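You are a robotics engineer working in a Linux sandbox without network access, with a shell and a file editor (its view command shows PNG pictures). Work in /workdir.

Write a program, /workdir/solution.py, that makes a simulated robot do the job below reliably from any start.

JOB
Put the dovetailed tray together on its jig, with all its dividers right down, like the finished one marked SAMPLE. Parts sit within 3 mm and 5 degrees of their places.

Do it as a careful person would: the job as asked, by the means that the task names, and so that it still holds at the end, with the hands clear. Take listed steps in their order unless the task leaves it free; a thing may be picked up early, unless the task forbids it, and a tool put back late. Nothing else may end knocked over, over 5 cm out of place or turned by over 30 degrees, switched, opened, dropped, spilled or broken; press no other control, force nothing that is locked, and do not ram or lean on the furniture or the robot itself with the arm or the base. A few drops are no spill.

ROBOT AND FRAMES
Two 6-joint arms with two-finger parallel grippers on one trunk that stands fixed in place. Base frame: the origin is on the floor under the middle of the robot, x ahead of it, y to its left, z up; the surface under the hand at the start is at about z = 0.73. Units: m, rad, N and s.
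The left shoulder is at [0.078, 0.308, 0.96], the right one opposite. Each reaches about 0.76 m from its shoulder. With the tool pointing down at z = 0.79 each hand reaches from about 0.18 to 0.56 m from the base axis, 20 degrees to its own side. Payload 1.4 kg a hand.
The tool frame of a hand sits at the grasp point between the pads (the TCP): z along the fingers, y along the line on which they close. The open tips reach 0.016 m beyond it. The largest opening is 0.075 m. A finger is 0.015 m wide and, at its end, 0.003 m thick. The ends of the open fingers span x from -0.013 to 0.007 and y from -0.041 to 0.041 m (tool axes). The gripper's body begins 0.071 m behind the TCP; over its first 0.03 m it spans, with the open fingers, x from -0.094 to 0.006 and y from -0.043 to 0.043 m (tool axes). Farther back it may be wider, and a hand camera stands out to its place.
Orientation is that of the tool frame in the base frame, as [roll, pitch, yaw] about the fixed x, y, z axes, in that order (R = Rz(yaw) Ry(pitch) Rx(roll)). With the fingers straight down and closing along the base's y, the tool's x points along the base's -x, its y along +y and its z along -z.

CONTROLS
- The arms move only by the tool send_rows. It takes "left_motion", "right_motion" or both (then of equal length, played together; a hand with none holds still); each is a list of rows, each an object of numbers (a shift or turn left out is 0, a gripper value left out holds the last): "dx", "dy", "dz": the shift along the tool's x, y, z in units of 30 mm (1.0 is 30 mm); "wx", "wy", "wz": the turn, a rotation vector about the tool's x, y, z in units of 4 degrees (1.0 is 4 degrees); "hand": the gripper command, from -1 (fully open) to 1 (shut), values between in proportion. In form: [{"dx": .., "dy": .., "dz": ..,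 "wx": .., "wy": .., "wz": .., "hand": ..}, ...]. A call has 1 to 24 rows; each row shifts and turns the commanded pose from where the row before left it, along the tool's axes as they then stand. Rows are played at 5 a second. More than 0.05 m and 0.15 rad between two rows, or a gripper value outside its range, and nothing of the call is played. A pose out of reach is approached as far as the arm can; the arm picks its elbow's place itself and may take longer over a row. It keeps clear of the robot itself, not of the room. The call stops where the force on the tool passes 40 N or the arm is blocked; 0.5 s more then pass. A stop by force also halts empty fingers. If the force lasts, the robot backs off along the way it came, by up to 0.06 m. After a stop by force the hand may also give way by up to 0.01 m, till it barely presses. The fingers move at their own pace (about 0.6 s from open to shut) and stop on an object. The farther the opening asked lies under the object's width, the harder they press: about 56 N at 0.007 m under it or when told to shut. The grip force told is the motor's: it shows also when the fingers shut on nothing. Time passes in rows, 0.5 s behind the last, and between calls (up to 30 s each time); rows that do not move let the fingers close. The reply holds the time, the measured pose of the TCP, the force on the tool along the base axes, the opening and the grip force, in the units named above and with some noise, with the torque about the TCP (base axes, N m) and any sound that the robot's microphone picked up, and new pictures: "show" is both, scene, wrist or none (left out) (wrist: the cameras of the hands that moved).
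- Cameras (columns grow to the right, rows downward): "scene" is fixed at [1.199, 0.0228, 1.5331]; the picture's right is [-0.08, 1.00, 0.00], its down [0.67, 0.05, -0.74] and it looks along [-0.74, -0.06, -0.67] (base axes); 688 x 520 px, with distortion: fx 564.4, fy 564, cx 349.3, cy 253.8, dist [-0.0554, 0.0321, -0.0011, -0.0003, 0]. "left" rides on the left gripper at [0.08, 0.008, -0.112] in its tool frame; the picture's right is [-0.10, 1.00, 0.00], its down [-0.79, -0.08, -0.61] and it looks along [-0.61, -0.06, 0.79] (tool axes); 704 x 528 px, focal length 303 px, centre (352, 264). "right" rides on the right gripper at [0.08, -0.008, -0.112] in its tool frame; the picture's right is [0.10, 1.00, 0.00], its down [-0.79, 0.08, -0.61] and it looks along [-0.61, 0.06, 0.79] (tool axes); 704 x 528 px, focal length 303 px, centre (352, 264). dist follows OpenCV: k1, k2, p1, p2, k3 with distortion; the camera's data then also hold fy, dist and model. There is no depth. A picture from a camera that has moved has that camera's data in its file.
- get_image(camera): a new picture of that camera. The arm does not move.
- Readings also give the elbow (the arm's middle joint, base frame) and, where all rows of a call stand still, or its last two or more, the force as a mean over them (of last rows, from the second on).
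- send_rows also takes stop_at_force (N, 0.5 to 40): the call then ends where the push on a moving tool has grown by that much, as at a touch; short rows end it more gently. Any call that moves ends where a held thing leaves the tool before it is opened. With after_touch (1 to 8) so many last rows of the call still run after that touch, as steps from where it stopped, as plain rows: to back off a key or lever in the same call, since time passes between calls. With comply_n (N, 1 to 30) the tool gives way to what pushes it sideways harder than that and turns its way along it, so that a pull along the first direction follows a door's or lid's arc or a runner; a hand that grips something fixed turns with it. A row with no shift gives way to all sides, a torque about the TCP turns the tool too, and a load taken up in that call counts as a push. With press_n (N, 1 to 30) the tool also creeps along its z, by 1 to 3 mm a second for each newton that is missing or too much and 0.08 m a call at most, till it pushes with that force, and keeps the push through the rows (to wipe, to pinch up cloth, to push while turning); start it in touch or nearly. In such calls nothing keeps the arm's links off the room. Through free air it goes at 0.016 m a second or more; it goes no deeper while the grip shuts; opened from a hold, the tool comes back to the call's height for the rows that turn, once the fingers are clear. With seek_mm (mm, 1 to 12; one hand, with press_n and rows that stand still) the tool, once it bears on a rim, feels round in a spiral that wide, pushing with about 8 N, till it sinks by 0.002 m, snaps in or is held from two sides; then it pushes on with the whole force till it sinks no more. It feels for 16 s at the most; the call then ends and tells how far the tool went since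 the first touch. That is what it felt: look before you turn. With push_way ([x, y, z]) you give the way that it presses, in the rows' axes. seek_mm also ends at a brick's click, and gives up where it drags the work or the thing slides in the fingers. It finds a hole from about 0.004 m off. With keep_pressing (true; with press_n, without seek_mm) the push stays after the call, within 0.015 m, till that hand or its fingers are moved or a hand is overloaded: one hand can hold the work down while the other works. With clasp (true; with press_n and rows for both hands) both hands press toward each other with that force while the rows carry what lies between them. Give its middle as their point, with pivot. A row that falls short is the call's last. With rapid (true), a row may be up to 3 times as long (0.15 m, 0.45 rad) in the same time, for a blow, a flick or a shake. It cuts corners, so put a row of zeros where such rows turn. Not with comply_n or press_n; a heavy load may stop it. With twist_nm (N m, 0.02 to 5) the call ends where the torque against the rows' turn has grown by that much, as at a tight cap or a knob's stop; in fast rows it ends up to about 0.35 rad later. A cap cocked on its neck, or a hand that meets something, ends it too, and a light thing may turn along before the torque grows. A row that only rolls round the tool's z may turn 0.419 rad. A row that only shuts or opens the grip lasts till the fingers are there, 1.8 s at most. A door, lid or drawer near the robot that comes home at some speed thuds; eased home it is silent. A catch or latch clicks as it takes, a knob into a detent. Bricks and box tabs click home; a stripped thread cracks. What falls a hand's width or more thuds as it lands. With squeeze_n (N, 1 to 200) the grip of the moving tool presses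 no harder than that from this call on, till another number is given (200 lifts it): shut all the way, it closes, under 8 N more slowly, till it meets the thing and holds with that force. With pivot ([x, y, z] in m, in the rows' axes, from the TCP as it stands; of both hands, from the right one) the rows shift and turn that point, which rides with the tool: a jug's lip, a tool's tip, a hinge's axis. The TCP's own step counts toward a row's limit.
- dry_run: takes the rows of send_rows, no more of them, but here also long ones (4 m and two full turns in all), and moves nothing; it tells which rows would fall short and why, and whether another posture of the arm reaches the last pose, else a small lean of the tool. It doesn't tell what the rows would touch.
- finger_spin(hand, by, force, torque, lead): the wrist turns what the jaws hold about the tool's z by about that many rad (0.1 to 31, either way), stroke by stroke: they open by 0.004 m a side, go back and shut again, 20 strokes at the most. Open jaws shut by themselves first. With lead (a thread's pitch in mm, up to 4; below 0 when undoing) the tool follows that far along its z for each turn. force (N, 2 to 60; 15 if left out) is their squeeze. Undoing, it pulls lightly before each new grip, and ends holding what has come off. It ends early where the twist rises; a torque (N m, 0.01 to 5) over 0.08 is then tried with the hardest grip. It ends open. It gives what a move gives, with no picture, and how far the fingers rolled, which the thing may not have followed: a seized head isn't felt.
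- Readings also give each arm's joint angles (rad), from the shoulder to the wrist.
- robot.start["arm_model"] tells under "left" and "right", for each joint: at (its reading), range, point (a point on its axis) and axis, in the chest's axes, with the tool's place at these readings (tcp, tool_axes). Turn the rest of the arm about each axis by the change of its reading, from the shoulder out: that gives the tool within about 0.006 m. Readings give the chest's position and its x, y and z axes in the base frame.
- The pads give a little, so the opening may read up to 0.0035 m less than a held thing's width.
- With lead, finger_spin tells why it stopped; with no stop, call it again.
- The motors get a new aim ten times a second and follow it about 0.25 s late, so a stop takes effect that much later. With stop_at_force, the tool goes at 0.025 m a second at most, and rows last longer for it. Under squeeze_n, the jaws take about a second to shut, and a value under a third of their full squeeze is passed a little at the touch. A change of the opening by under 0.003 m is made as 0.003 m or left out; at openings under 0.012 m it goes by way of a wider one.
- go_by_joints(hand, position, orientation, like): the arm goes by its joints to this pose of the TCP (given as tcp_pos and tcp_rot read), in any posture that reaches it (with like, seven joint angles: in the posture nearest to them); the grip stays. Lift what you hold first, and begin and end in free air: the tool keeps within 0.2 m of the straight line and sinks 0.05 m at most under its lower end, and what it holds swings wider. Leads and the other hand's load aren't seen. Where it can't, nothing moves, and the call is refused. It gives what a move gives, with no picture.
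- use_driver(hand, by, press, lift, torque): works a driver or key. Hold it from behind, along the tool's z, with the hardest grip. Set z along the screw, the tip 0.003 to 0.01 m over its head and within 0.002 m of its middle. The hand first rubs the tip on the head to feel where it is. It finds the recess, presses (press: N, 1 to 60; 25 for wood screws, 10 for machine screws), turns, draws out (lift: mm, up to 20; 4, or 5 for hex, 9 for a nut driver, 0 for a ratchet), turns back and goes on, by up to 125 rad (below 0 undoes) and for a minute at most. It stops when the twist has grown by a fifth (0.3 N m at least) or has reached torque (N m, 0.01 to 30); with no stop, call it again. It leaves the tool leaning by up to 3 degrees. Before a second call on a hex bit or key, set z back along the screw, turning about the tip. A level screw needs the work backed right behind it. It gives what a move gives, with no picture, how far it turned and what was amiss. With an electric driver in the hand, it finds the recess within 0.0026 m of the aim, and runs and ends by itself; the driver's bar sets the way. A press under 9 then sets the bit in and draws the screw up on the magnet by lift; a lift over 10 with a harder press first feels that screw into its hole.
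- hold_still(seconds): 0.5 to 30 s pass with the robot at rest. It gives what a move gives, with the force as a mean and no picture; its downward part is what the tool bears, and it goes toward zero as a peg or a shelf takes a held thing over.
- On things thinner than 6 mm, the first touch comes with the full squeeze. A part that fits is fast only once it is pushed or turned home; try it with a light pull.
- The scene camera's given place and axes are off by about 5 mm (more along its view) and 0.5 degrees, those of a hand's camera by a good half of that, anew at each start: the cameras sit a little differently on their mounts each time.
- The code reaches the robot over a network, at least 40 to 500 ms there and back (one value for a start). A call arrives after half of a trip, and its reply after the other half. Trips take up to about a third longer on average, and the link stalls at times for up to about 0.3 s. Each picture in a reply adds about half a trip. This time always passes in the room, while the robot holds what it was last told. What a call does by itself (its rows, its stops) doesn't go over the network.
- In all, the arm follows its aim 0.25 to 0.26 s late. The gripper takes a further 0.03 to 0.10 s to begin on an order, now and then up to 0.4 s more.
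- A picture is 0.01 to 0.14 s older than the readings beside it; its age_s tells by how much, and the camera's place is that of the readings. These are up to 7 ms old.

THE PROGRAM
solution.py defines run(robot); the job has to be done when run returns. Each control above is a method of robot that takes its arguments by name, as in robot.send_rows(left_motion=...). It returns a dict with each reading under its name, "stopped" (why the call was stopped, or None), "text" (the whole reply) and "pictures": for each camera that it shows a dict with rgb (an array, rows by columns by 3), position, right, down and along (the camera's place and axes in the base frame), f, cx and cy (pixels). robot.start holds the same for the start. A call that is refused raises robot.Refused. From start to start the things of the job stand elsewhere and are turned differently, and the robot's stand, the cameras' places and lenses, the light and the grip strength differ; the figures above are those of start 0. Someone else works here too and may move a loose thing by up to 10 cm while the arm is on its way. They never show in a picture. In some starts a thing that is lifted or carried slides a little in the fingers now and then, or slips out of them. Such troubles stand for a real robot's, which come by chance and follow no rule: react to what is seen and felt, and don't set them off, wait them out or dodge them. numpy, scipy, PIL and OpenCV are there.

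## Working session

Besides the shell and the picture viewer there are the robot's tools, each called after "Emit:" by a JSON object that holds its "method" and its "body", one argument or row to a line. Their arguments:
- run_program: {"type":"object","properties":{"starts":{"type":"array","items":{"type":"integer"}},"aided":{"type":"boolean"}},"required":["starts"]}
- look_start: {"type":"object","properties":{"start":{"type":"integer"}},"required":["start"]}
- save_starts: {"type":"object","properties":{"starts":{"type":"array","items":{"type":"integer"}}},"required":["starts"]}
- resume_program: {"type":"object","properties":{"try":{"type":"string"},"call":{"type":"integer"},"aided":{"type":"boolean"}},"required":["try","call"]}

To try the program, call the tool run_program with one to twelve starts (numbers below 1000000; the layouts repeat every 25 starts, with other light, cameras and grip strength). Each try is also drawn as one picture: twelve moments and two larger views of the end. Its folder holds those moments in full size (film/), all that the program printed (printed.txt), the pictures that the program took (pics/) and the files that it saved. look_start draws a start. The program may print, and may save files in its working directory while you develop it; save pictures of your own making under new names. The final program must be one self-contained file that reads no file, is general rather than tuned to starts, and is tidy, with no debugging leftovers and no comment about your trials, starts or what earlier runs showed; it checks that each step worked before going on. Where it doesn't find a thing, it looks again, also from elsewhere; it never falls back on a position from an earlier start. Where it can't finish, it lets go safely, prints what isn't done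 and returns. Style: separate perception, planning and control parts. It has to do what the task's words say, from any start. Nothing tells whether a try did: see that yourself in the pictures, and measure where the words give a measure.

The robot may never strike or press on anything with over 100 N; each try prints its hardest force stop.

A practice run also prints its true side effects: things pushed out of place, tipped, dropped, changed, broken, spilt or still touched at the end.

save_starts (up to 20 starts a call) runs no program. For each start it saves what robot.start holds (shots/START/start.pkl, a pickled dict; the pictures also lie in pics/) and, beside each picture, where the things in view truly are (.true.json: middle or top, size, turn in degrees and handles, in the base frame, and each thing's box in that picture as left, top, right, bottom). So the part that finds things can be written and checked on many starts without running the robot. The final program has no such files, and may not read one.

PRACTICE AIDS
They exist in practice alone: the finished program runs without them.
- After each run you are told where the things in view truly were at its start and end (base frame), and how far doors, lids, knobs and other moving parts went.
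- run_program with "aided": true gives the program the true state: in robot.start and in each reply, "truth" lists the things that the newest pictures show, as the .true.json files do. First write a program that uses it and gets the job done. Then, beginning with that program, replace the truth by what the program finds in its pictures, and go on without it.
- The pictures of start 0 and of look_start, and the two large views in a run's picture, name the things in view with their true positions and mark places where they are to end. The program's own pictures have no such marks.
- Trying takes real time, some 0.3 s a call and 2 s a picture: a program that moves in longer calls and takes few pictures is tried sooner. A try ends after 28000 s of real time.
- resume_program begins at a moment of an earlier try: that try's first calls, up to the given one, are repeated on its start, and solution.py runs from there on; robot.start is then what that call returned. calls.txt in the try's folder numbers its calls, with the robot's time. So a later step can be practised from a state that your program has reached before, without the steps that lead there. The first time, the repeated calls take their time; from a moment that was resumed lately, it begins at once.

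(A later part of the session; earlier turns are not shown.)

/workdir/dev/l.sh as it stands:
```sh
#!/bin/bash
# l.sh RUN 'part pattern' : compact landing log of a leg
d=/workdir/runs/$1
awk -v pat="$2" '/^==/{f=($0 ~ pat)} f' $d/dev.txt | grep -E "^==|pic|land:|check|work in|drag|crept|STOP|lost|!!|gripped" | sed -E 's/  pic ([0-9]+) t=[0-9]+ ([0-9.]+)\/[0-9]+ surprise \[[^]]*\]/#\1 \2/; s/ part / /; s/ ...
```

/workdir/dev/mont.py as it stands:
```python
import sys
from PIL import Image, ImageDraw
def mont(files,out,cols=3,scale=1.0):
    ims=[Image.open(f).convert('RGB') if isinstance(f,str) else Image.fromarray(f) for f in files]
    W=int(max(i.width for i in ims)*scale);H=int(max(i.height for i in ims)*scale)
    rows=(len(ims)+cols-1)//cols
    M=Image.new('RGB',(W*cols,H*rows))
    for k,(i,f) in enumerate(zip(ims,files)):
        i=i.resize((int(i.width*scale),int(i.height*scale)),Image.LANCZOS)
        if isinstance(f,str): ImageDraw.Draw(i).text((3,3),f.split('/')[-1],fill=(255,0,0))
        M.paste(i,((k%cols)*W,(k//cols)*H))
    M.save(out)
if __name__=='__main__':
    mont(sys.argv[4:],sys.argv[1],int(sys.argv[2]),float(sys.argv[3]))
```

```bash
cd /workdir && for r in 014_start34 014_start30; do grep -B4 "isn't seated" runs/$r/dev.txt | grep -E "review|moved|pic|check" | cut -c1-200; done; dev/l.sh 014_start34 'short divider 3' | sed -E 's/\[[^]]*\] ERR/ERR/' | sed -n 1,34p
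```

```text
    review 44.7/0.91 other 49.7/0.92 [3.5 1.0 3.1 1.3 1.2 0.2]
  !! moved [3.5 0.9 3.1 1.4 1.2 0.2]
  pic 122 t=575 0.83/1480 surprise [0.9 -0.8 0.5 0.1 0.2 -0.1] part 0.92/78 [0.5 0.2 -1.9 0.7 -0.4 -0.1] ERR [4.9 0.6 1.2 0.0 2.2 0.0]
  check [4.4 0.2 1.2 2.0 0.8 0.1] 0.92
    review 46.5/0.84 other 50.5/0.87 [2.7 0.1 1.0 0.2 1.2 0.1]
  !! moved [2.7 0.1 1.0 0.1 1.2 0.1]
  pic 141 t=675 0.90/1420 surprise [1.4 -0.3 0.3 0.2 0.2 -0.1] part 0.86/81 [0.9 -0.2 0.3 -0.1 0.1 -0.2] ERR [4.1 0.3 1.3 -0.1 1.3 0.0]
  check [4.3 -0.1 1.3 0.0 1.3 -0.1] 0.86
    review 49.6/0.80 other 57.8/0.84 [2.3 1.5 0.2 2.1 0.7 0.0]
  !! moved [2.3 1.5 0.2 2.1 0.7 0.1]
  pic 131 t=634 0.87/1695 surprise [0.6 -0.8 0.2 0.2 0.3 -0.1] part 0.87/101 [0.6 -1.5 -0.8 -2.4 0.0 -0.1] ERR [3.3 0.1 -0.6 -0.1 0.7 0.0]
  check [3.3 0.1 -0.6 -0.3 0.7 -0.0] 0.87
== short divider 3 right cost 1.2 grasp [-2.5 0 29.3 0 145.0 0] lean 0 short 008
#132 0.88
#133 0.79
  gripped 5.0 54.8
#134 0.88 0.77/113 ERR [0.1 0.2 -0.2 0.1 0.6 1.0]
#135 0.91 0.67/92 ERR [0.2 0.5 0.3 -0.1 1.0 1.0]
#136 0.91 0.65/54 ERR [0.7 0.1 -0.6 0.2 0.4 1.0]  L [-0.4 1.3 1.6] h [6.2 6.7] r 0.3 b 0
#137 0.92 0.68/56 ERR [0 0.8 0.2 0.2 0.7 0]  L [1.1 1.0 1.2] h [5.5 6.9] r 0.2 b 0
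#138 0.91 0.64/58 ERR [0.2 0.1 0.3 0.2 0.2 0]  L [0.1 0.2 0.4] h [0.3 0.4] r -0.2 b 0
    work in 0 0
#139 0.90 0.65/46 ERR [1.2 -0.1 -0.2 -0.1 0.7 1.0]  L [-0.2 -0.4 -0.4] h [-8.5 -9.9] r -0.2 b 0
#140 0.90 0.71/22 ERR [0.7 -0.3 -0.1 -0.2 0.2 0]  L [0.8 -0.1 -0.1] h [-40.2 -39.9] r 0.2 b 0
  !! moved [2.7 0.1 1.0 0.1 1.2 0.1]
#141 0.90 0.86/81 ERR [4.1 0.3 1.3 -0.1 1.3 0]
  check [4.3 -0.1 1.3 0 1.3 -0.1] 0.86
  !! trouble it isn't seated
== short divider 3 left cost 1.4 grasp [-2.5 0 29.3 0 145.0 0] lean 0 short 008
#142 0.89
#143 0.83
  gripped 5.0 55.3
#144 0.89 0.72/88 ERR [4.0 0.7 0.6 -0.3 0.2 0]
#145 0.89 0.73/87 ERR [3.2 0.7 -0.3 0.3 0.4 1.0]
#146 0.89 0.67/51 ERR [4.0 0.4 -0.3 -0.1 0.5 1.0]  L [1.9 0 0.1] h [8.7 8.9] r -0.5 b 0
#147 0.90 0.63/52 ERR [3.8 -0.2 0.3 -0.2 0.8 1.0]  L [0.4 -0.5 -0.8] h [5.8 4.9] r -0.6 b 0
#148 0.91 0.61/52 ERR [3.7 0.6 0.2 -0.2 1.1 1.0]  L [-0.9 0.5 0.2] h [0.4 -2.1] r -0.3 b 0
    work in 0 0
#149 0.91 0.62/51 ERR [3.5 0.6 0 -0.2 1.3 1.0]  L [-1.1 0.5 0.1] h [0.3 -2.4] r -0.4 b 0
    drag 1 bearing -1.0 wedged False
#150 0.91 0.64/50 ERR [4.2 0.4 0.3 -0.3 0.9 1.0]  L [2.5 -2.0 -2.3] h [0.7 -0.1] r -0.9 b 0
    drag 0 bearing 0 wedged False
#151 0.91 0.60/52 ERR [3.8 0.2 0.4 -0.1 0.7 1.0]  L [2.2 0 0.1] h [-0.9 -2.3] r -0.4 b 0
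    work in -1.0 1
#152 0.92 0.60/45 ERR [3.8 0.4 0.5 0.3 0.8 1.0]  L [3.1 -0.3 0.4] h [-9.8 -11.3] r -0.4 b 1.4
  !! landing again
```

```bash
cd /workdir && python dev/v.py 014_start34 2 1.2 122 122s 124 125s
```

```text
(no output)
```

View /workdir/pics/a.png

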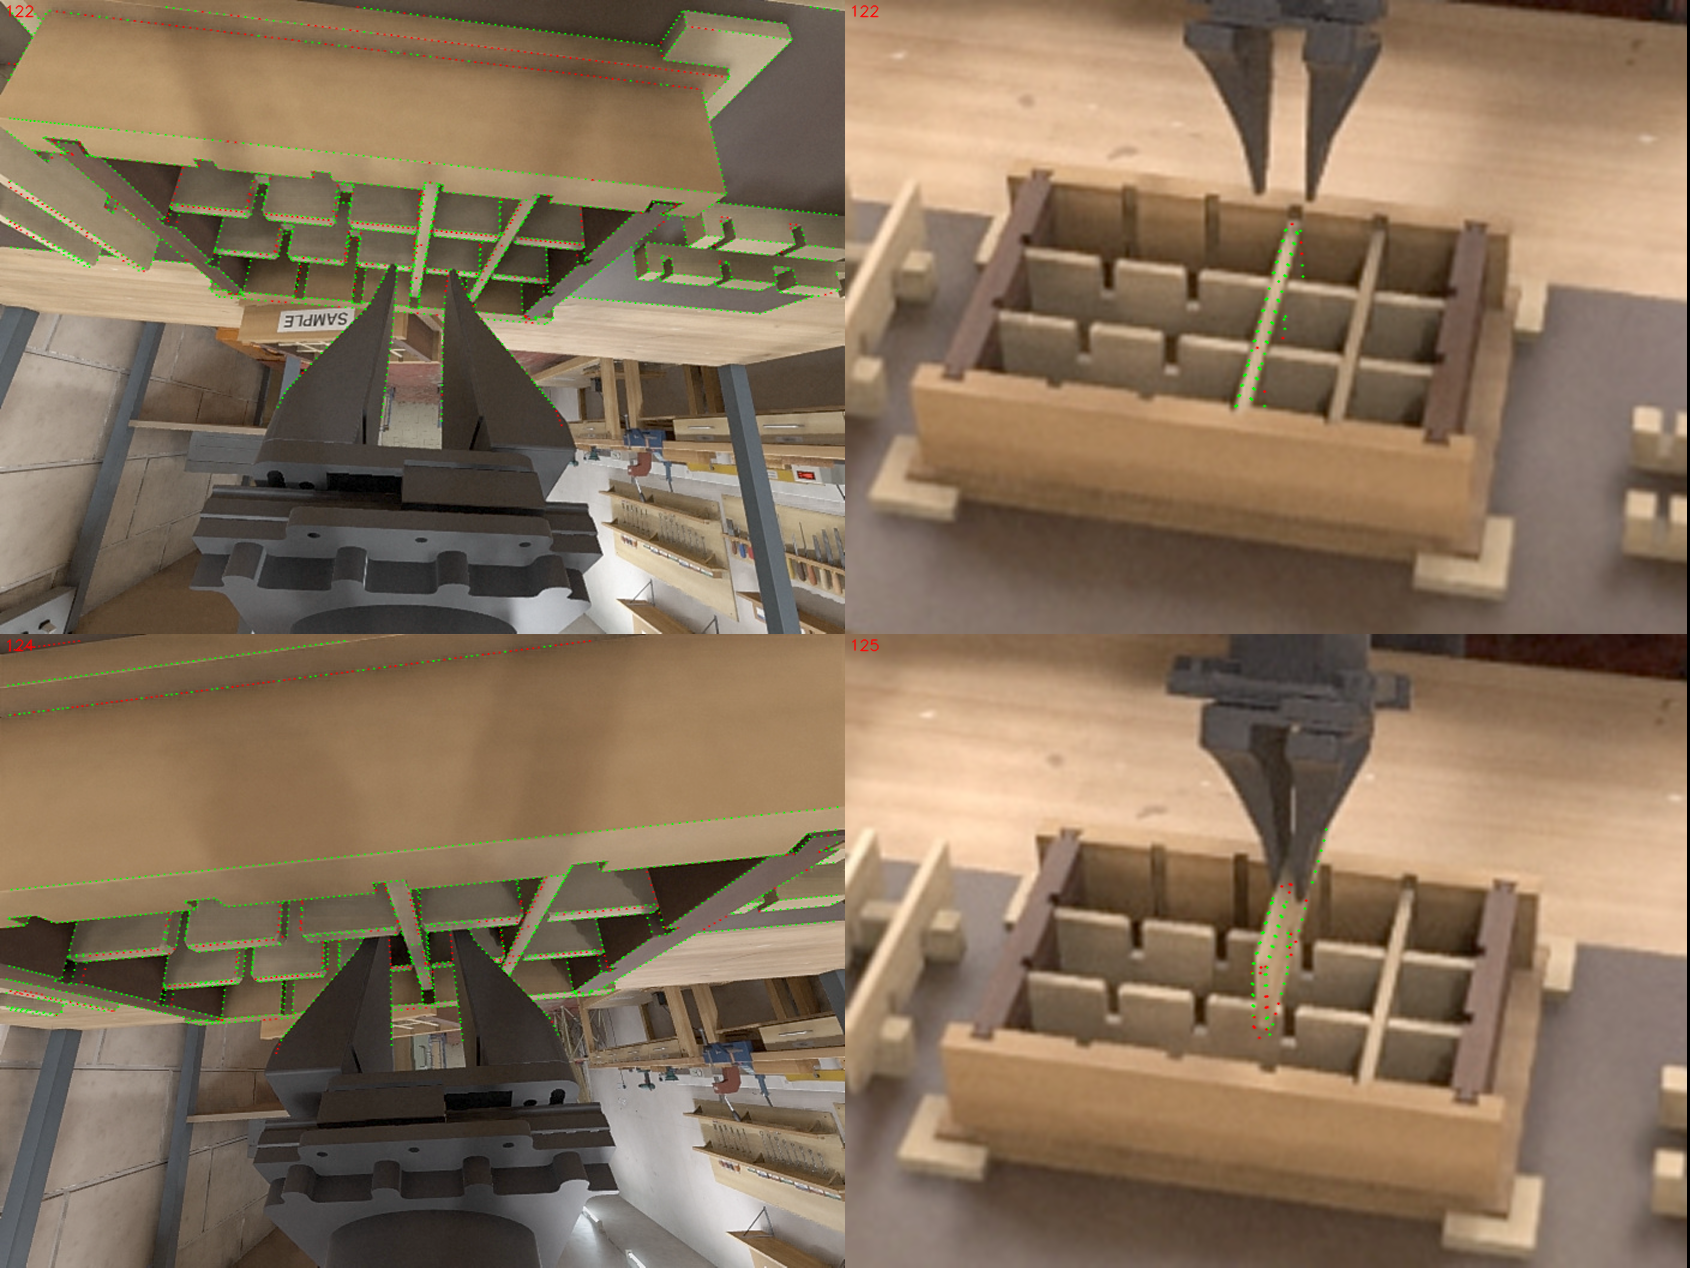

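```bash
cd /workdir && wc -l src/*.py && cat build.py && cat src/a_geom.py src/b_model.py
```

```text
  110 src/a_geom.py
  189 src/b_model.py
  261 src/c_vision.py
  145 src/d_kinematics.py
  186 src/e_world.py
  146 src/f_plan.py
  205 src/g_arm.py
  414 src/h_skills.py
 1656 total
import glob,re,sys
final='final' in sys.argv
out=[]
for f in sorted(glob.glob('/workdir/src/*.py')):
    t=open(f).read()
    t=re.sub(r'^from [a-z]_\w+ import \*\n\n\n','\n\n',t)
    if final: t=''.join(l for l in t.splitlines(True) if not l.rstrip().endswith('#DEV'))
    out.append(t)
open('/workdir/solution.py','w').write(''.join(out))
compile(''.join(out),'solution.py','exec');print(len(''.join(out).splitlines()),'lines')
"""Assembles the dovetailed tray on its jig: sides, ends, long dividers, short dividers.

Perception fits models of the jig, the parts and the fingers to the edges in each picture.
Planning picks, for every part, the arms, grasps and set-downs that carry it to its seat.
Control steers the soft arms by what the hand cameras see and checks every step.
"""
import itertools
import math
from collections import namedtuple

import cv2
import numpy as np
from scipy.spatial import ConvexHull
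from scipy.spatial.transform import Rotation
import sys; sys.path.insert(0, '/workdir/dev'); import devlog as dev  #DEV

MM = 0.001
DEG = math.pi / 180
HANDS = ("left", "right")


# ============================================================================
# Rigid transforms
# ============================================================================

def turn(vector):
    """Rotation matrix of a rotation vector."""
    return cv2.Rodrigues(np.asarray(vector, float))[0]


def rotvec(rotation):
    return Rotation.from_matrix(rotation).as_rotvec()


def pose(position=(0, 0, 0), rotation=None):
    out = np.eye(4)
    out[:3, 3] = position
    if rotation is not None:
        out[:3, :3] = rotation
    return out


def shift(x=0.0, y=0.0, z=0.0):
    return pose((x, y, z))


def spin(x=0.0, y=0.0, z=0.0):
    return pose(rotation=turn((x, y, z)))


def inverse(t):
    return pose(-t[:3, :3].T @ t[:3, 3], t[:3, :3].T)


def apply(t, points):
    return np.asarray(points) @ t[:3, :3].T + t[:3, 3]


def nudge(step):
    """Pose of a six-vector: shift, then rotation vector."""
    return pose(step[:3], turn(step[3:]))


def offset(a, b):
    """Six-vector that leads from pose a to pose b, in the axes of a."""
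    d = inverse(a) @ b
    return np.r_[d[:3, 3], rotvec(d[:3, :3])]


def blend(a, b, share):
    return a @ nudge(offset(a, b) * share)


def spread(mm, degrees):
    """Six-vector from lengths in mm and angles in degrees, each one number or three."""
    return np.r_[np.broadcast_to(mm, 3) * MM, np.broadcast_to(degrees, 3) * DEG]


def heading(t):
    return math.atan2(t[1, 0], t[0, 0])


def wrapped(angle):
    return (angle + math.pi) % (2 * math.pi) - math.pi


def unit(vector):
    return vector / np.linalg.norm(vector)


class Frame:
    """A pose within a parent frame, with the solid that sits there, if any."""

    def __init__(self, local, parent=None, shape=None):
        self.local, self.parent, self.shape = local, parent, shape

    @property
    def world(self):
        return self.parent.world @ self.local if self.parent else self.local

    def put(self, world):
        self.local = inverse(self.parent.world) @ world if self.parent else world

    def attach(self, parent):
        world = self.world
        self.parent = parent
        self.put(world)

    def rides_on(self, other):
        return self is other or (self.parent is not None and self.parent.rides_on(other))
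from a_geom import *


# ============================================================================
# Models of the jig, the parts and the gripper (drawn in mm)
# ============================================================================

TABLE, BOARD, PLY, OAK, WALNUT, BIRCH, METAL = range(7)
ALBEDO = np.array([[215, 180, 135], [85, 72, 70], [170, 140, 95], [195, 150, 95],
                   [105, 72, 58], [200, 185, 145], [60, 62, 66]], float)
SAMPLE_STEP = 1.2 * MM


class Shape:
    """A solid made of convex pieces, with points sampled along its true edges."""

    def __init__(self, pieces, material, traced=True):
        self.material, self.traced = material, traced
        planes, points, tangents, ranks = [], [], [], []
        pieces = [np.array(piece, float) * MM for piece in pieces]
        for piece in pieces:
            hull = ConvexHull(piece)
            faces = hull.equations
            planes.append(faces[np.unique(np.round(faces, 5) + 0.0, axis=0, return_index=True)[1]])
            for face, neighbours in enumerate(hull.neighbors):
                for corner, other in enumerate(neighbours):
                    a, b = piece[np.delete(hull.simplices[face], corner)]
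                    count = int(np.linalg.norm(b - a) / SAMPLE_STEP)
                    if other > face and faces[face, :3] @ faces[other, :3] < 0.99 and count > 1:
                        points.append(a + np.outer((np.arange(count) + 0.5) / count, b - a))
                        tangents.append(np.tile(unit(b - a), (count, 1)))
                        ranks.append(np.arange(count) - count // 2)
        most = max(map(len, planes))
        self.planes = np.array([np.vstack([p] + [p[:1]] * (most - len(p))) for p in planes], np.float32)
        self.low, self.high = np.vstack(pieces).min(0), np.vstack(pieces).max(0)
        points, tangents, ranks = map(np.concatenate, (points, tangents, ranks))
        keep = self._creased(points, tangents)
        keep[np.setdiff1d(np.arange(len(points)), np.unique(np.round(points, 5) + 0.0, axis=0, return_index=True)[1])] = False
        self.points, self.tangents, self.ranks = points[keep], tangents[keep], ranks[keep]
        self.probes = self.points[self.ranks % 4 == 0]

    def _creased(self, points, tangents):
        """Tells edges of the whole solid from mere seams between its pieces."""
        a = np.cross(tangents, (0.31, 0.57, 0.76))
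        a /= np.linalg.norm(a, axis=1)[:, None]
        b = np.cross(tangents, a)
        inside = sum(self.distance(points + 0.05 * MM * (a * math.cos(t) + b * math.sin(t))) < 0
                     for t in np.arange(24) * math.pi / 12)
        return (inside != 12) & (inside != 24)

    def distance(self, points):
        """Lower bound of each point's distance from the solid; below zero inside."""
        heights = points.astype(np.float32) @ self.planes[..., :3].reshape(-1, 3).T + self.planes[..., 3].ravel()
        return heights.reshape(len(points), *self.planes.shape[:2]).max(2).min(1)

    def gap(self, points, enough):
        near = points[((points > self.low - enough) & (points < self.high + enough)).all(1)]
        return min(enough, self.distance(near).min()) if len(near) else enough

    def cast(self, origin, rays):
        """Indices of the rays that may hit, with depth and normal of their first hit."""
        with np.errstate(all="ignore"):
            a, b = (self.low - origin) / rays, (self.high - origin) / rays
            far = np.maximum(a, b).min(1)
            index = np.flatnonzero((np.minimum(a, b).max(1) <= far) & (far > 0))
            normals = self.planes[..., :3]
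            slope = (rays[index].astype(np.float32) @ normals.reshape(-1, 3).T).reshape(-1, *normals.shape[:2])
            crossing = -(normals @ origin.astype(np.float32) + self.planes[..., 3]) / slope
            entries = np.where(slope < 0, crossing, -np.inf)
            depth = entries.max(2)
            depth[(depth > np.where(slope >= 0, crossing, np.inf).min(2)) | (depth <= 0)] = np.inf
        piece, row = depth.argmin(1), np.arange(len(index))
        return index, depth[row, piece], normals[piece, entries[row, piece].argmax(1)]


def box(x0, x1, y0, y1, z0, z1):
    return list(itertools.product((x0, x1), (y0, y1), (z0, z1)))


def prism(outline, z0, z1):
    return [(x, y, z) for x, y in outline for z in (z0, z1)]


def mirrored(pieces):
    return pieces + [[(-x, y, z) for x, y, z in piece] for piece in pieces]


def side_shape():
    half = [box(23.4, 56.6, 3, 7, 0, 48), box(63.4, 80, 3, 7, 0, 48), box(55, 85, -4, 4, -8, 0),
            prism([(80, -0.3), (80, 7), (100.05, 7), (97.95, -0.3)], 0, 48),
            prism([(120, -0.3), (120, 7), (107.95, 7), (110.05, -0.3)], 0, 48)]
    middle = [box(-120, 120, -7, -0.3, 0, 48), box(-80, 80, -0.3, 3, 0, 48), box(-16.6, 16.6, 3, 7, 0, 48)]
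    return Shape(mirrored(half) + middle, OAK)


def end_shape():
    tail = (prism([(63.6, -3.4), (63.6, 3.4), (71, 5.45), (71, -5.45)], 4.4, 43.6)
            + prism([(63.6, -2.2), (63.6, 2.2), (69.5, 4.2), (69.5, -4.2)], 0, 48))
    middle = [box(-63.6, 63.6, -7, 3, 0, 48), box(-18.1, 18.1, 3, 7, 0, 48)]
    return Shape(mirrored([box(24.9, 63.6, 3, 7, 0, 48), tail]) + middle, WALNUT)


def divider_shape(length, slots, web):
    def octagon(x0, x1, z0, z1, cut):
        return [(x0 + cut, z0), (x1 - cut, z0), (x1, z0 + cut), (x1, z1 - cut),
                (x1 - cut, z1), (x0 + cut, z1), (x0, z1 - cut), (x0, z0 + cut)]

    def tooth(x0, x1):
        return ([(x, y, z) for x, z in octagon(x0, x1, 0, 40, 1.6) for y in (-2.5, 2.5)]
                + [(x, y, z) for x, z in octagon(x0 + 0.5, x1 - 0.5, 0.5, 39.5, 1.35) for y in (-3, 3)])

    cuts = [-length / 2] + [slot + wall for slot in slots for wall in (-3.4, 3.4)] + [length / 2]
    teeth = [tooth(a, b) for a, b in zip(cuts[::2], cuts[1::2])]
    return Shape(teeth + [box(6 - length / 2, length / 2 - 6, -3, 3, *web)], BIRCH)


def bottom_shape():
    half = [box(75.4, 84, -126, 126, 0, 12), box(66.6, 75.4, -126, -85.4, 0, 12),
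            box(66.6, 75.4, -54.6, 54.6, 0, 12), box(66.6, 75.4, 85.4, 126, 0, 12)]
    return Shape(mirrored(half) + [box(-66.6, 66.6, -126, 126, 0, 12)], OAK)


def corner_blocks_shape():
    return Shape(mirrored([piece for s in (-1, 1) for piece in (
        box(84.8, 96.4, s * 100.7, s * 138.4, 0, 8), box(58.7, 84.8, s * 126.8, s * 138.4, 0, 8))]), BIRCH)


def rack_shape(rails, y0, y1, slots):
    cuts = [y0] + [y + s * (width + 1.3) / 2 for y, width in slots for s in (-1, 1)] + [y1]
    pieces = [box(x - 6.9, x + 6.9, y0, y1, 0, 10) for x in rails]
    pieces += [box(x - 6.9, x + 6.9, a, b, 10, 23.8) for x in rails for a, b in zip(cuts[::2], cuts[1::2])]
    return Shape(pieces, BIRCH)


# A finger in sections along the tool's z: z, near x, far x, inner y and outer y from the pad's plane.
FINGER = [(16, 0.4, -4, 1.6, 2), (10, 6.3, -4.6, 0.1, 2.8), (0, 5.9, -14.8, 0.1, 4.7), (-20, 7.3, -32, 1.1, 7.7),
          (-40, 6.3, -48, 2, 17.3), (-56, 6.8, -60, 2.9, 23.3), (-66, 3.3, -70, 1.4, 25.5)]


def finger_shape(sign):
    rings = [[(x, sign * y, z) for x in (near, far) for y in (inner, outer)] for z, near, far, inner, outer in FINGER]
    return Shape([a + b for a, b in zip(rings, rings[1:])], METAL)


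FINGER_SHAPES = [finger_shape(1), finger_shape(-1)]
CARRIAGE_SHAPES = [Shape([box(-75, 7, -s * 36, s * 28, -82, -62)], METAL, traced=False) for s in (1, -1)]
PALM_SHAPE = Shape([box(-96, 9, -46, 46, -104, -69), box(-80, 4, -38, 38, -200, -104)], METAL, traced=False)
CAMERA_SHAPE = Shape([box(0, 102, -28, 28, -135, -92)], METAL, traced=False)

# A part's frame: x along it, y through it toward its grooves, z up from its foot.
# It enters its seat at x = -reach and x = reach, and then sinks by `sink`.
Kind = namedtuple("Kind", "name shape length thickness height reach sink weight reversible")
SIDE = Kind("side", side_shape(), *np.array([240, 14, 48, 80, 8]) * MM, 1.1, False)
END = Kind("end", end_shape(), *np.array([142, 14, 48, 68, 48]) * MM, 0.55, False)
LONG = Kind("long divider", divider_shape(201, (-60, -20, 20, 60), (1, 19.5)),
            *np.array([201, 6, 40, 98, 48]) * MM, 0.3, True)
SHORT = Kind("short divider", divider_shape(135, (-21.5, 21.5), (20.5, 39)),
             *np.array([135, 6, 40, 65, 48]) * MM, 0.2, True)

# The jig's frame: on the board's top, under the middle of the tray's bottom, y along the board.
BOARD_HEIGHT = 20 * MM
FLOOR = 12 * MM
BOTTOM_SHAPE = bottom_shape()
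JIG_SHAPES = [
    Shape([box(-102, 162, -390, 390, -20, 0)], BOARD),
    corner_blocks_shape(),
    rack_shape((5, 55), 185, 355, [(200, 6), (244, 6), (290, 14), (340, 14)]),
    rack_shape((-37, 37), -376, -153, [(-361, 14), (-316, 14), (-276, 6), (-240, 6), (-204, 6), (-168, 6)])]


def spot(x, y, z, degrees):
    return shift(x * MM, y * MM, z * MM) @ spin(z=degrees * DEG)


SLOTS = ([(SIDE, spot(30, y, 10, 0)) for y in (290, 340)] + [(END, spot(0, y, 10, 180)) for y in (-316, -361)]
         + [(LONG, spot(30, y, 10, 0)) for y in (200, 244)]
         + [(SHORT, spot(0, y, 10, 0)) for y in (-168, -204, -240, -276)])

# A seat's hosts are the seats of the parts that hold its two ends; a side is held by the bottom.
Seat = namedtuple("Seat", "name kind spot hosts")
SEATS = [
    Seat("far side", SIDE, spot(71, 0, 12, 90), ()),
    Seat("near side", SIDE, spot(-71, 0, 12, -90), ()),
    Seat("right end", END, spot(0, -104, 12, 0), ("near side", "far side")),
    Seat("left end", END, spot(0, 104, 12, 180), ("far side", "near side")),
    Seat("far long divider", LONG, spot(21.5, 0, 12, 90), ("right end", "left end")),
    Seat("near long divider", LONG, spot(-21.5, 0, 12, 90), ("right end", "left end")),
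] + [Seat(f"short divider {i + 1}", SHORT, spot(0, y, 12, 0), ("near side", "far side"))
     for i, y in enumerate((60, 20, -20, -60))]
```

```bash
cd /workdir && cat src/c_vision.py
```

```text
from b_model import *


# ============================================================================
# Perception: fitting the models to the edges in a picture
# ============================================================================

PLAIN_CONTRAST = 90  # from here on, shade doesn't change which side of an edge is the brighter


class Outline:
    """Points on the edges that a picture should show."""

    def __init__(self, bodies, owner, points, tangents, contrast, clean):
        self.bodies, self.owner, self.points, self.tangents = bodies, owner, points, tangents
        self.contrast, self.clean = contrast, clean

    def of(self, bodies):
        return np.isin(self.owner, [i for i, body in enumerate(self.bodies) if body in bodies])

    def riding_on(self, frame):
        return np.array([body.rides_on(frame) for body in self.bodies])[self.owner]


class View:
    """One picture, with the frame of the camera that took it.

    Edges are sampled every `spacing` pixels, on the bodies named in `subjects` or else on all.
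    """

    def __init__(self, picture, camera, spacing=5.0, subjects=None):
        self.camera, self.spacing, self.subjects = camera, spacing, subjects
        self.focal = np.array([picture["f"], picture.get("fy", picture["f"])])
        self.centre = np.array([picture["cx"], picture["cy"]]) - 0.5
        self.rgb = np.asarray(picture["rgb"])
        if np.any(picture.get("dist", 0)):
            matrix = np.array([[self.focal[0], 0, self.centre[0]], [0, self.focal[1], self.centre[1]], [0, 0, 1]])
            self.rgb = cv2.undistort(self.rgb, matrix, np.asarray(picture["dist"], float))
        self.image = cv2.GaussianBlur(self.rgb.astype(np.float32), (0, 0), 0.6)
        self.size = np.array(self.rgb.shape[1::-1])
        self._maps = {}

    def project(self, points):
        return points[..., :2] / points[..., 2:] * self.focal + self.centre

    def rays(self, pixels):
        return np.column_stack([(pixels - self.centre) / self.focal, np.ones(len(pixels))])

    def cast(self, bodies, pixels):
        """Depth, normal and index of the body seen at each pixel (-1 for none)."""
        rays, camera = self.rays(pixels), self.camera.world
        depth, normal, owner = np.full(len(rays), np.inf), np.zeros((len(rays), 3)), np.full(len(rays), -1)
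        for i, body in enumerate(bodies):
            world = body.world
            seen_from = inverse(world) @ camera
            index, far, facing = body.shape.cast(seen_from[:3, 3], rays @ seen_from[:3, :3].T)
            nearer = far < depth[index]
            index = index[nearer]
            depth[index], normal[index], owner[index] = far[nearer], facing[nearer] @ world[:3, :3].T, i
        return depth, normal, owner

    def locate(self, bodies, owner, points, tangents):
        """Camera coordinates, pixels and image normals of edge points, and the pixels that a metre of edge takes."""
        to_camera = inverse(self.camera.world)
        poses = np.array([to_camera @ body.world for body in bodies])[owner]
        place = np.einsum("nij,nj->ni", poses[:, :3, :3], points) + poses[:, :3, 3]
        place[:, 2] = np.maximum(place[:, 2], 1e-4)
        pixels = self.project(place)
        along = self.project(place + 1e-5 * np.einsum("nij,nj->ni", poses[:, :3, :3], tangents)) - pixels
        stretch = np.linalg.norm(along, axis=1) + 1e-12
        return place, pixels, along[:, ::-1] * (-1, 1) / stretch[:, None], stretch / 1e-5

    def outline(self, bodies, only=None):
        """The visible edges of the bodies, or of some of them."""
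        only = only or self.subjects or bodies
        traced = [(i, body.shape) for i, body in enumerate(bodies) if body.shape.traced and body in only]
        owner = np.concatenate([np.full(len(shape.points), i) for i, shape in traced])
        points, tangents, ranks = (np.concatenate([getattr(shape, name) for _, shape in traced])
                                   for name in ("points", "tangents", "ranks"))
        place, pixels, normal, stretch = self.locate(bodies, owner, points, tangents)
        every = np.clip(np.round(self.spacing / (stretch * SAMPLE_STEP)), 1, 40).astype(int)
        keep = np.flatnonzero((place[:, 2] > 0.03) & (ranks % every == 0) & (stretch * place[:, 2] > 0.1 * self.focal[0])
                              & ((pixels > 5) & (pixels < self.size - 6)).all(1))
        keep = keep[self.cast(bodies, pixels[keep])[0] > place[keep, 2] - 0.5 * MM]
        across = np.array([-2.5, -0.3, 0.3, 2.5])[:, None, None] * normal[keep]
        depth, facing, seen = self.cast(bodies, (pixels[keep] + across).reshape(-1, 2))
        depth, facing, seen = np.minimum(depth, 9).reshape(4, -1), facing.reshape(4, -1, 3), seen.reshape(4, -1)
        material = np.array([body.shape.material for body in bodies] + [TABLE])[seen]
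        upward = np.where(seen < 0, 1, facing[..., 2])
        material[(material == BOARD) & (upward < 0.5)] = PLY
        colour = ALBEDO[material] * (0.62 + 0.38 * np.clip(upward, 0, 1))[..., None]

        def alike(a, b):
            return (seen[a] == seen[b]) & (((facing[a] - facing[b]) ** 2).sum(1) < 0.1)

        edge = (~alike(1, 2) | (np.abs(depth[1] - depth[2]) > 4 * MM)) & (seen[1:3] == owner[keep]).any(0)
        edge &= (material[1:3] != METAL).any(0)
        edge &= np.array([body.shape.traced for body in bodies] + [True])[seen].all(0)
        edge &= (material[1:3] != METAL).all(0) | (np.array([b.shape.material for b in bodies])[owner[keep]] == METAL)
        clean = alike(0, 1) & alike(2, 3)
        keep = keep[edge]
        return Outline(bodies, owner[keep], points[keep], tangents[keep], (colour[2] - colour[1])[edge], clean[edge])

    def match(self, pixels, normal, contrast, reach):
        """Offset along each normal to the picture's best-fitting edge, and that edge's strength."""
        steps = np.arange(-reach - 1.5, reach + 1.51, 0.5)
        line = pixels[:, None] + steps[None, :, None] * normal[:, None]
        along = normal[:, None, ::-1] * (1, -1)
        profile = sum(cv2.remap(self.image, (line + k * along).astype(np.float32), None, cv2.INTER_CUBIC,
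                                borderMode=cv2.BORDER_REPLICATE) for k in (-1.5, 0, 1.5)) / 3
        slope, steps = profile[:, 2:] - profile[:, :-2], steps[2:-2]
        size = np.linalg.norm(contrast, axis=1)[:, None]
        signed = (slope * (contrast / (size + 1e-9))[:, None]).sum(2)
        score = np.where(size > PLAIN_CONTRAST, signed, np.linalg.norm(slope, axis=2))
        before, here, after = score[:, :-2], score[:, 1:-1], score[:, 2:]
        peak = (here > before) & (here >= after) & (here > 5)
        merit = np.where(peak, np.sqrt(np.abs(here)) * np.exp(-0.5 * (steps / (0.7 * reach)) ** 2), 0)
        best = np.arange(len(pixels)), merit.argmax(1)
        found = merit[best] > 0
        fine = 0.25 * (before[best] - after[best]) / np.minimum(before[best] - 2 * here[best] + after[best], -1e-6)
        return np.where(found, steps[best[1]] + fine, 0), np.where(found, here[best], 0)

    def edge_maps(self, blur):
        """For 12 directions, how near each pixel is to an edge brightening that way; then 6 for either way."""
        if 0 not in self._maps:
            smooth = np.log(cv2.GaussianBlur(self.image, (0, 0), 0.9) + 15)
            gx, gy = (cv2.Sobel(smooth, cv2.CV_32F, *order) / 8 for order in ((1, 0), (0, 1)))
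            channel = (gx ** 2 + gy ** 2).argmax(2)[..., None]
            gx, gy = (np.take_along_axis(g, channel, 2)[..., 0] for g in (gx, gy))
            size = np.hypot(gx, gy) + 1e-6
            strength = np.clip(size / 0.035 - 0.3, 0, 1)
            maps = [np.clip((gx * math.cos(a) + gy * math.sin(a)) / size, 0, 1) ** 8 * strength
                    for a in np.arange(12) * math.pi / 6]
            self._maps[0] = [m.astype(np.float32) for m in maps + [maps[i] + maps[i + 6] for i in range(6)]]
        if blur not in self._maps:
            square = np.ones((int(blur) | 1,) * 2, np.uint8)
            self._maps[blur] = np.array([cv2.GaussianBlur(cv2.dilate(m, square), (0, 0), 0.6 * blur)
                                         for m in self._maps[0]])
        return self._maps[blur]


def camera_pose(picture):
    axes = np.column_stack([picture["right"], picture["down"], picture["along"]])
    return pose(picture["position"], Rotation.from_matrix(axes).as_matrix())


def measure(view, outline, reach):
    place, pixels, normal, _ = view.locate(outline.bodies, outline.owner, outline.points, outline.tangents)
    if not len(place):
        return place, normal, np.zeros(0), np.zeros(0)
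    return (place, normal) + view.match(pixels, normal, outline.contrast, reach)


def sensitivity(view, outline, place, normal, frames):
    """How many pixels each edge point moves along its normal as the frames shift and turn."""
    scaled = normal * view.focal / place[:, 2:]
    gradient = np.column_stack([scaled, -(scaled * place[:, :2]).sum(1) / place[:, 2]])
    columns = []
    for frame in frames:
        seen = inverse(view.camera.world) @ frame.world
        sign = outline.riding_on(frame).astype(float) - view.camera.rides_on(frame)
        pull = gradient @ seen[:3, :3] * sign[:, None]
        columns += [pull, np.cross((place - seen[:3, 3]) @ seen[:3, :3], pull)]
    return np.hstack(columns)


def fit(views, bodies, beliefs, reaches=(5, 3, 2, 2), only=None):
    """Moves the frames in `beliefs`, a dict of frame: (expected local pose, spread), onto the pictures' edges."""
    frames = list(beliefs)
    stiffness = np.concatenate([beliefs[frame][1] for frame in frames]) ** -2.0
    outlines, moved = None, math.inf
    for reach in reaches:
        if moved > 1.0:
            outlines, moved = [view.outline(bodies, only) for view in views], 0.0
        rows = []
        for view, outline in zip(views, outlines):
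            place, normal, miss, strength = measure(view, outline, reach)
            trust = np.minimum(strength / 25, 1) * np.where(outline.clean, 1, 0.3)
            rows.append((sensitivity(view, outline, place, normal, frames), miss, trust))
        jacobian, miss, trust = map(np.concatenate, zip(*rows))
        expected = np.concatenate([offset(frame.local, beliefs[frame][0]) for frame in frames])
        step = np.zeros(len(expected))
        for _ in range(6):
            weighted = jacobian.T * (trust / (1 + ((miss - jacobian @ step) * 5 / reach) ** 2))
            step = np.linalg.solve(weighted @ jacobian + np.diag(stiffness), weighted @ miss + stiffness * expected)
        for frame, change in zip(frames, step.reshape(-1, 6)):
            frame.local = frame.local @ nudge(change)
        moved += np.percentile(np.abs(jacobian @ step), 95) if len(miss) else 0
    return Evidence(views, [view.outline(bodies, only) for view in views] if moved > 1.0 else outlines)


class Evidence:
    """How well pictures bear out the edges that the models predict."""

    def __init__(self, views, outlines):
        self.outlines, found, weight = outlines, [], []
        for view, outline in zip(views, outlines):
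            _, _, miss, strength = measure(view, outline, 2)
            found.append((strength > 0) & (np.abs(miss) < 0.9))
            weight.append(np.clip(np.linalg.norm(outline.contrast, axis=1) / 60, 0.25, 1) * np.where(outline.clean, 1, 0.4))
        self.found, self.weight = np.concatenate(found), np.concatenate(weight)

    def _weights(self, bodies):
        return self.weight * np.concatenate([outline.of(bodies) for outline in self.outlines])

    def amount(self, *bodies):
        return self._weights(bodies).sum()

    def support(self, *bodies):
        """The share of the bodies' edges that was found."""
        return self._weights(bodies) @ self.found / (self.amount(*bodies) + 2)

    def merit(self, *bodies):
        """How many more of the bodies' edges were found than chance would give."""
        return self._weights(bodies) @ (self.found - 0.3)


def search(view, outline, pivot, span, blurs=(7, 5, 3, 2), tries=3000, keep=1):
    """Shifts and turns of the outline about a pivot, within a span, that lay it best onto the picture's edges.

    They are returned as transforms in the base frame, the best first.
    """
    rng = np.random.default_rng(0)
    place, _, normal, _ = view.locate(outline.bodies, outline.owner, outline.points, outline.tangents)
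    size = np.linalg.norm(outline.contrast, axis=1)
    chosen = np.argsort(-rng.random(len(size)) * np.minimum(size + 20, 80) * (outline.clean + 0.5))[:250]
    if len(chosen) < 8:
        return [np.eye(4)]
    normal = normal[chosen] * np.where(outline.contrast[chosen].sum(1) < 0, -1, 1)[:, None]
    direction = np.round(np.arctan2(normal[:, 1], normal[:, 0]) * 6 / math.pi).astype(int)
    layer = np.where(size[chosen] > PLAIN_CONTRAST, direction % 12, 12 + direction % 6)
    seen = inverse(view.camera.world) @ pivot
    local = apply(inverse(seen), place[chosen])

    def project(steps):
        turns = seen[:3, :3] @ Rotation.from_rotvec(steps[:, 3:]).as_matrix()
        points = local @ turns.transpose(0, 2, 1) + apply(seen, steps[:, :3])[:, None]
        points[..., 2] = np.maximum(points[..., 2], 0.01)
        return view.project(points)

    def score(steps, blur):
        pixels = np.clip(project(steps), 0, view.size - 1).round().astype(int)
        return view.edge_maps(blur)[layer, pixels[..., 1], pixels[..., 0]].mean(1)

    base = project(np.zeros((1, 6)))
    pixels_per_unit = np.median(np.linalg.norm(project(np.eye(6) * 1e-4) - base, axis=2), axis=1) / 1e-4 + 1e-6
    steps = np.vstack([np.zeros(6), rng.uniform(-1, 1, (tries, 6)) * span])
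    scores = np.concatenate([score(chunk, blurs[0]) for chunk in np.array_split(steps, tries // 2000 + 1)])
    steps = steps[np.argsort(-scores)[:40]]
    for blur in np.repeat(blurs, 2):
        jitter = rng.normal(size=(len(steps), 30, 6)) * np.minimum(span / 3, 0.5 * blur / pixels_per_unit)
        jitter[:, 0] = 0
        trials = np.clip(steps[:, None] + jitter, -1.2 * span, 1.2 * span)
        scores = score(trials.reshape(-1, 6), blur).reshape(len(steps), -1)
        steps = trials[np.arange(len(steps)), scores.argmax(1)][np.argsort(-scores.max(1))]
        steps = steps[:max(12, len(steps) * 3 // 4)]
    pixels, distinct = project(steps), [0]
    for i in range(1, len(steps)):
        if all(np.median(np.linalg.norm(pixels[i] - pixels[j], axis=1)) > 5 for j in distinct):
            distinct.append(i)
    return [pivot @ nudge(steps[i]) @ inverse(pivot) for i in distinct[:keep]]
```

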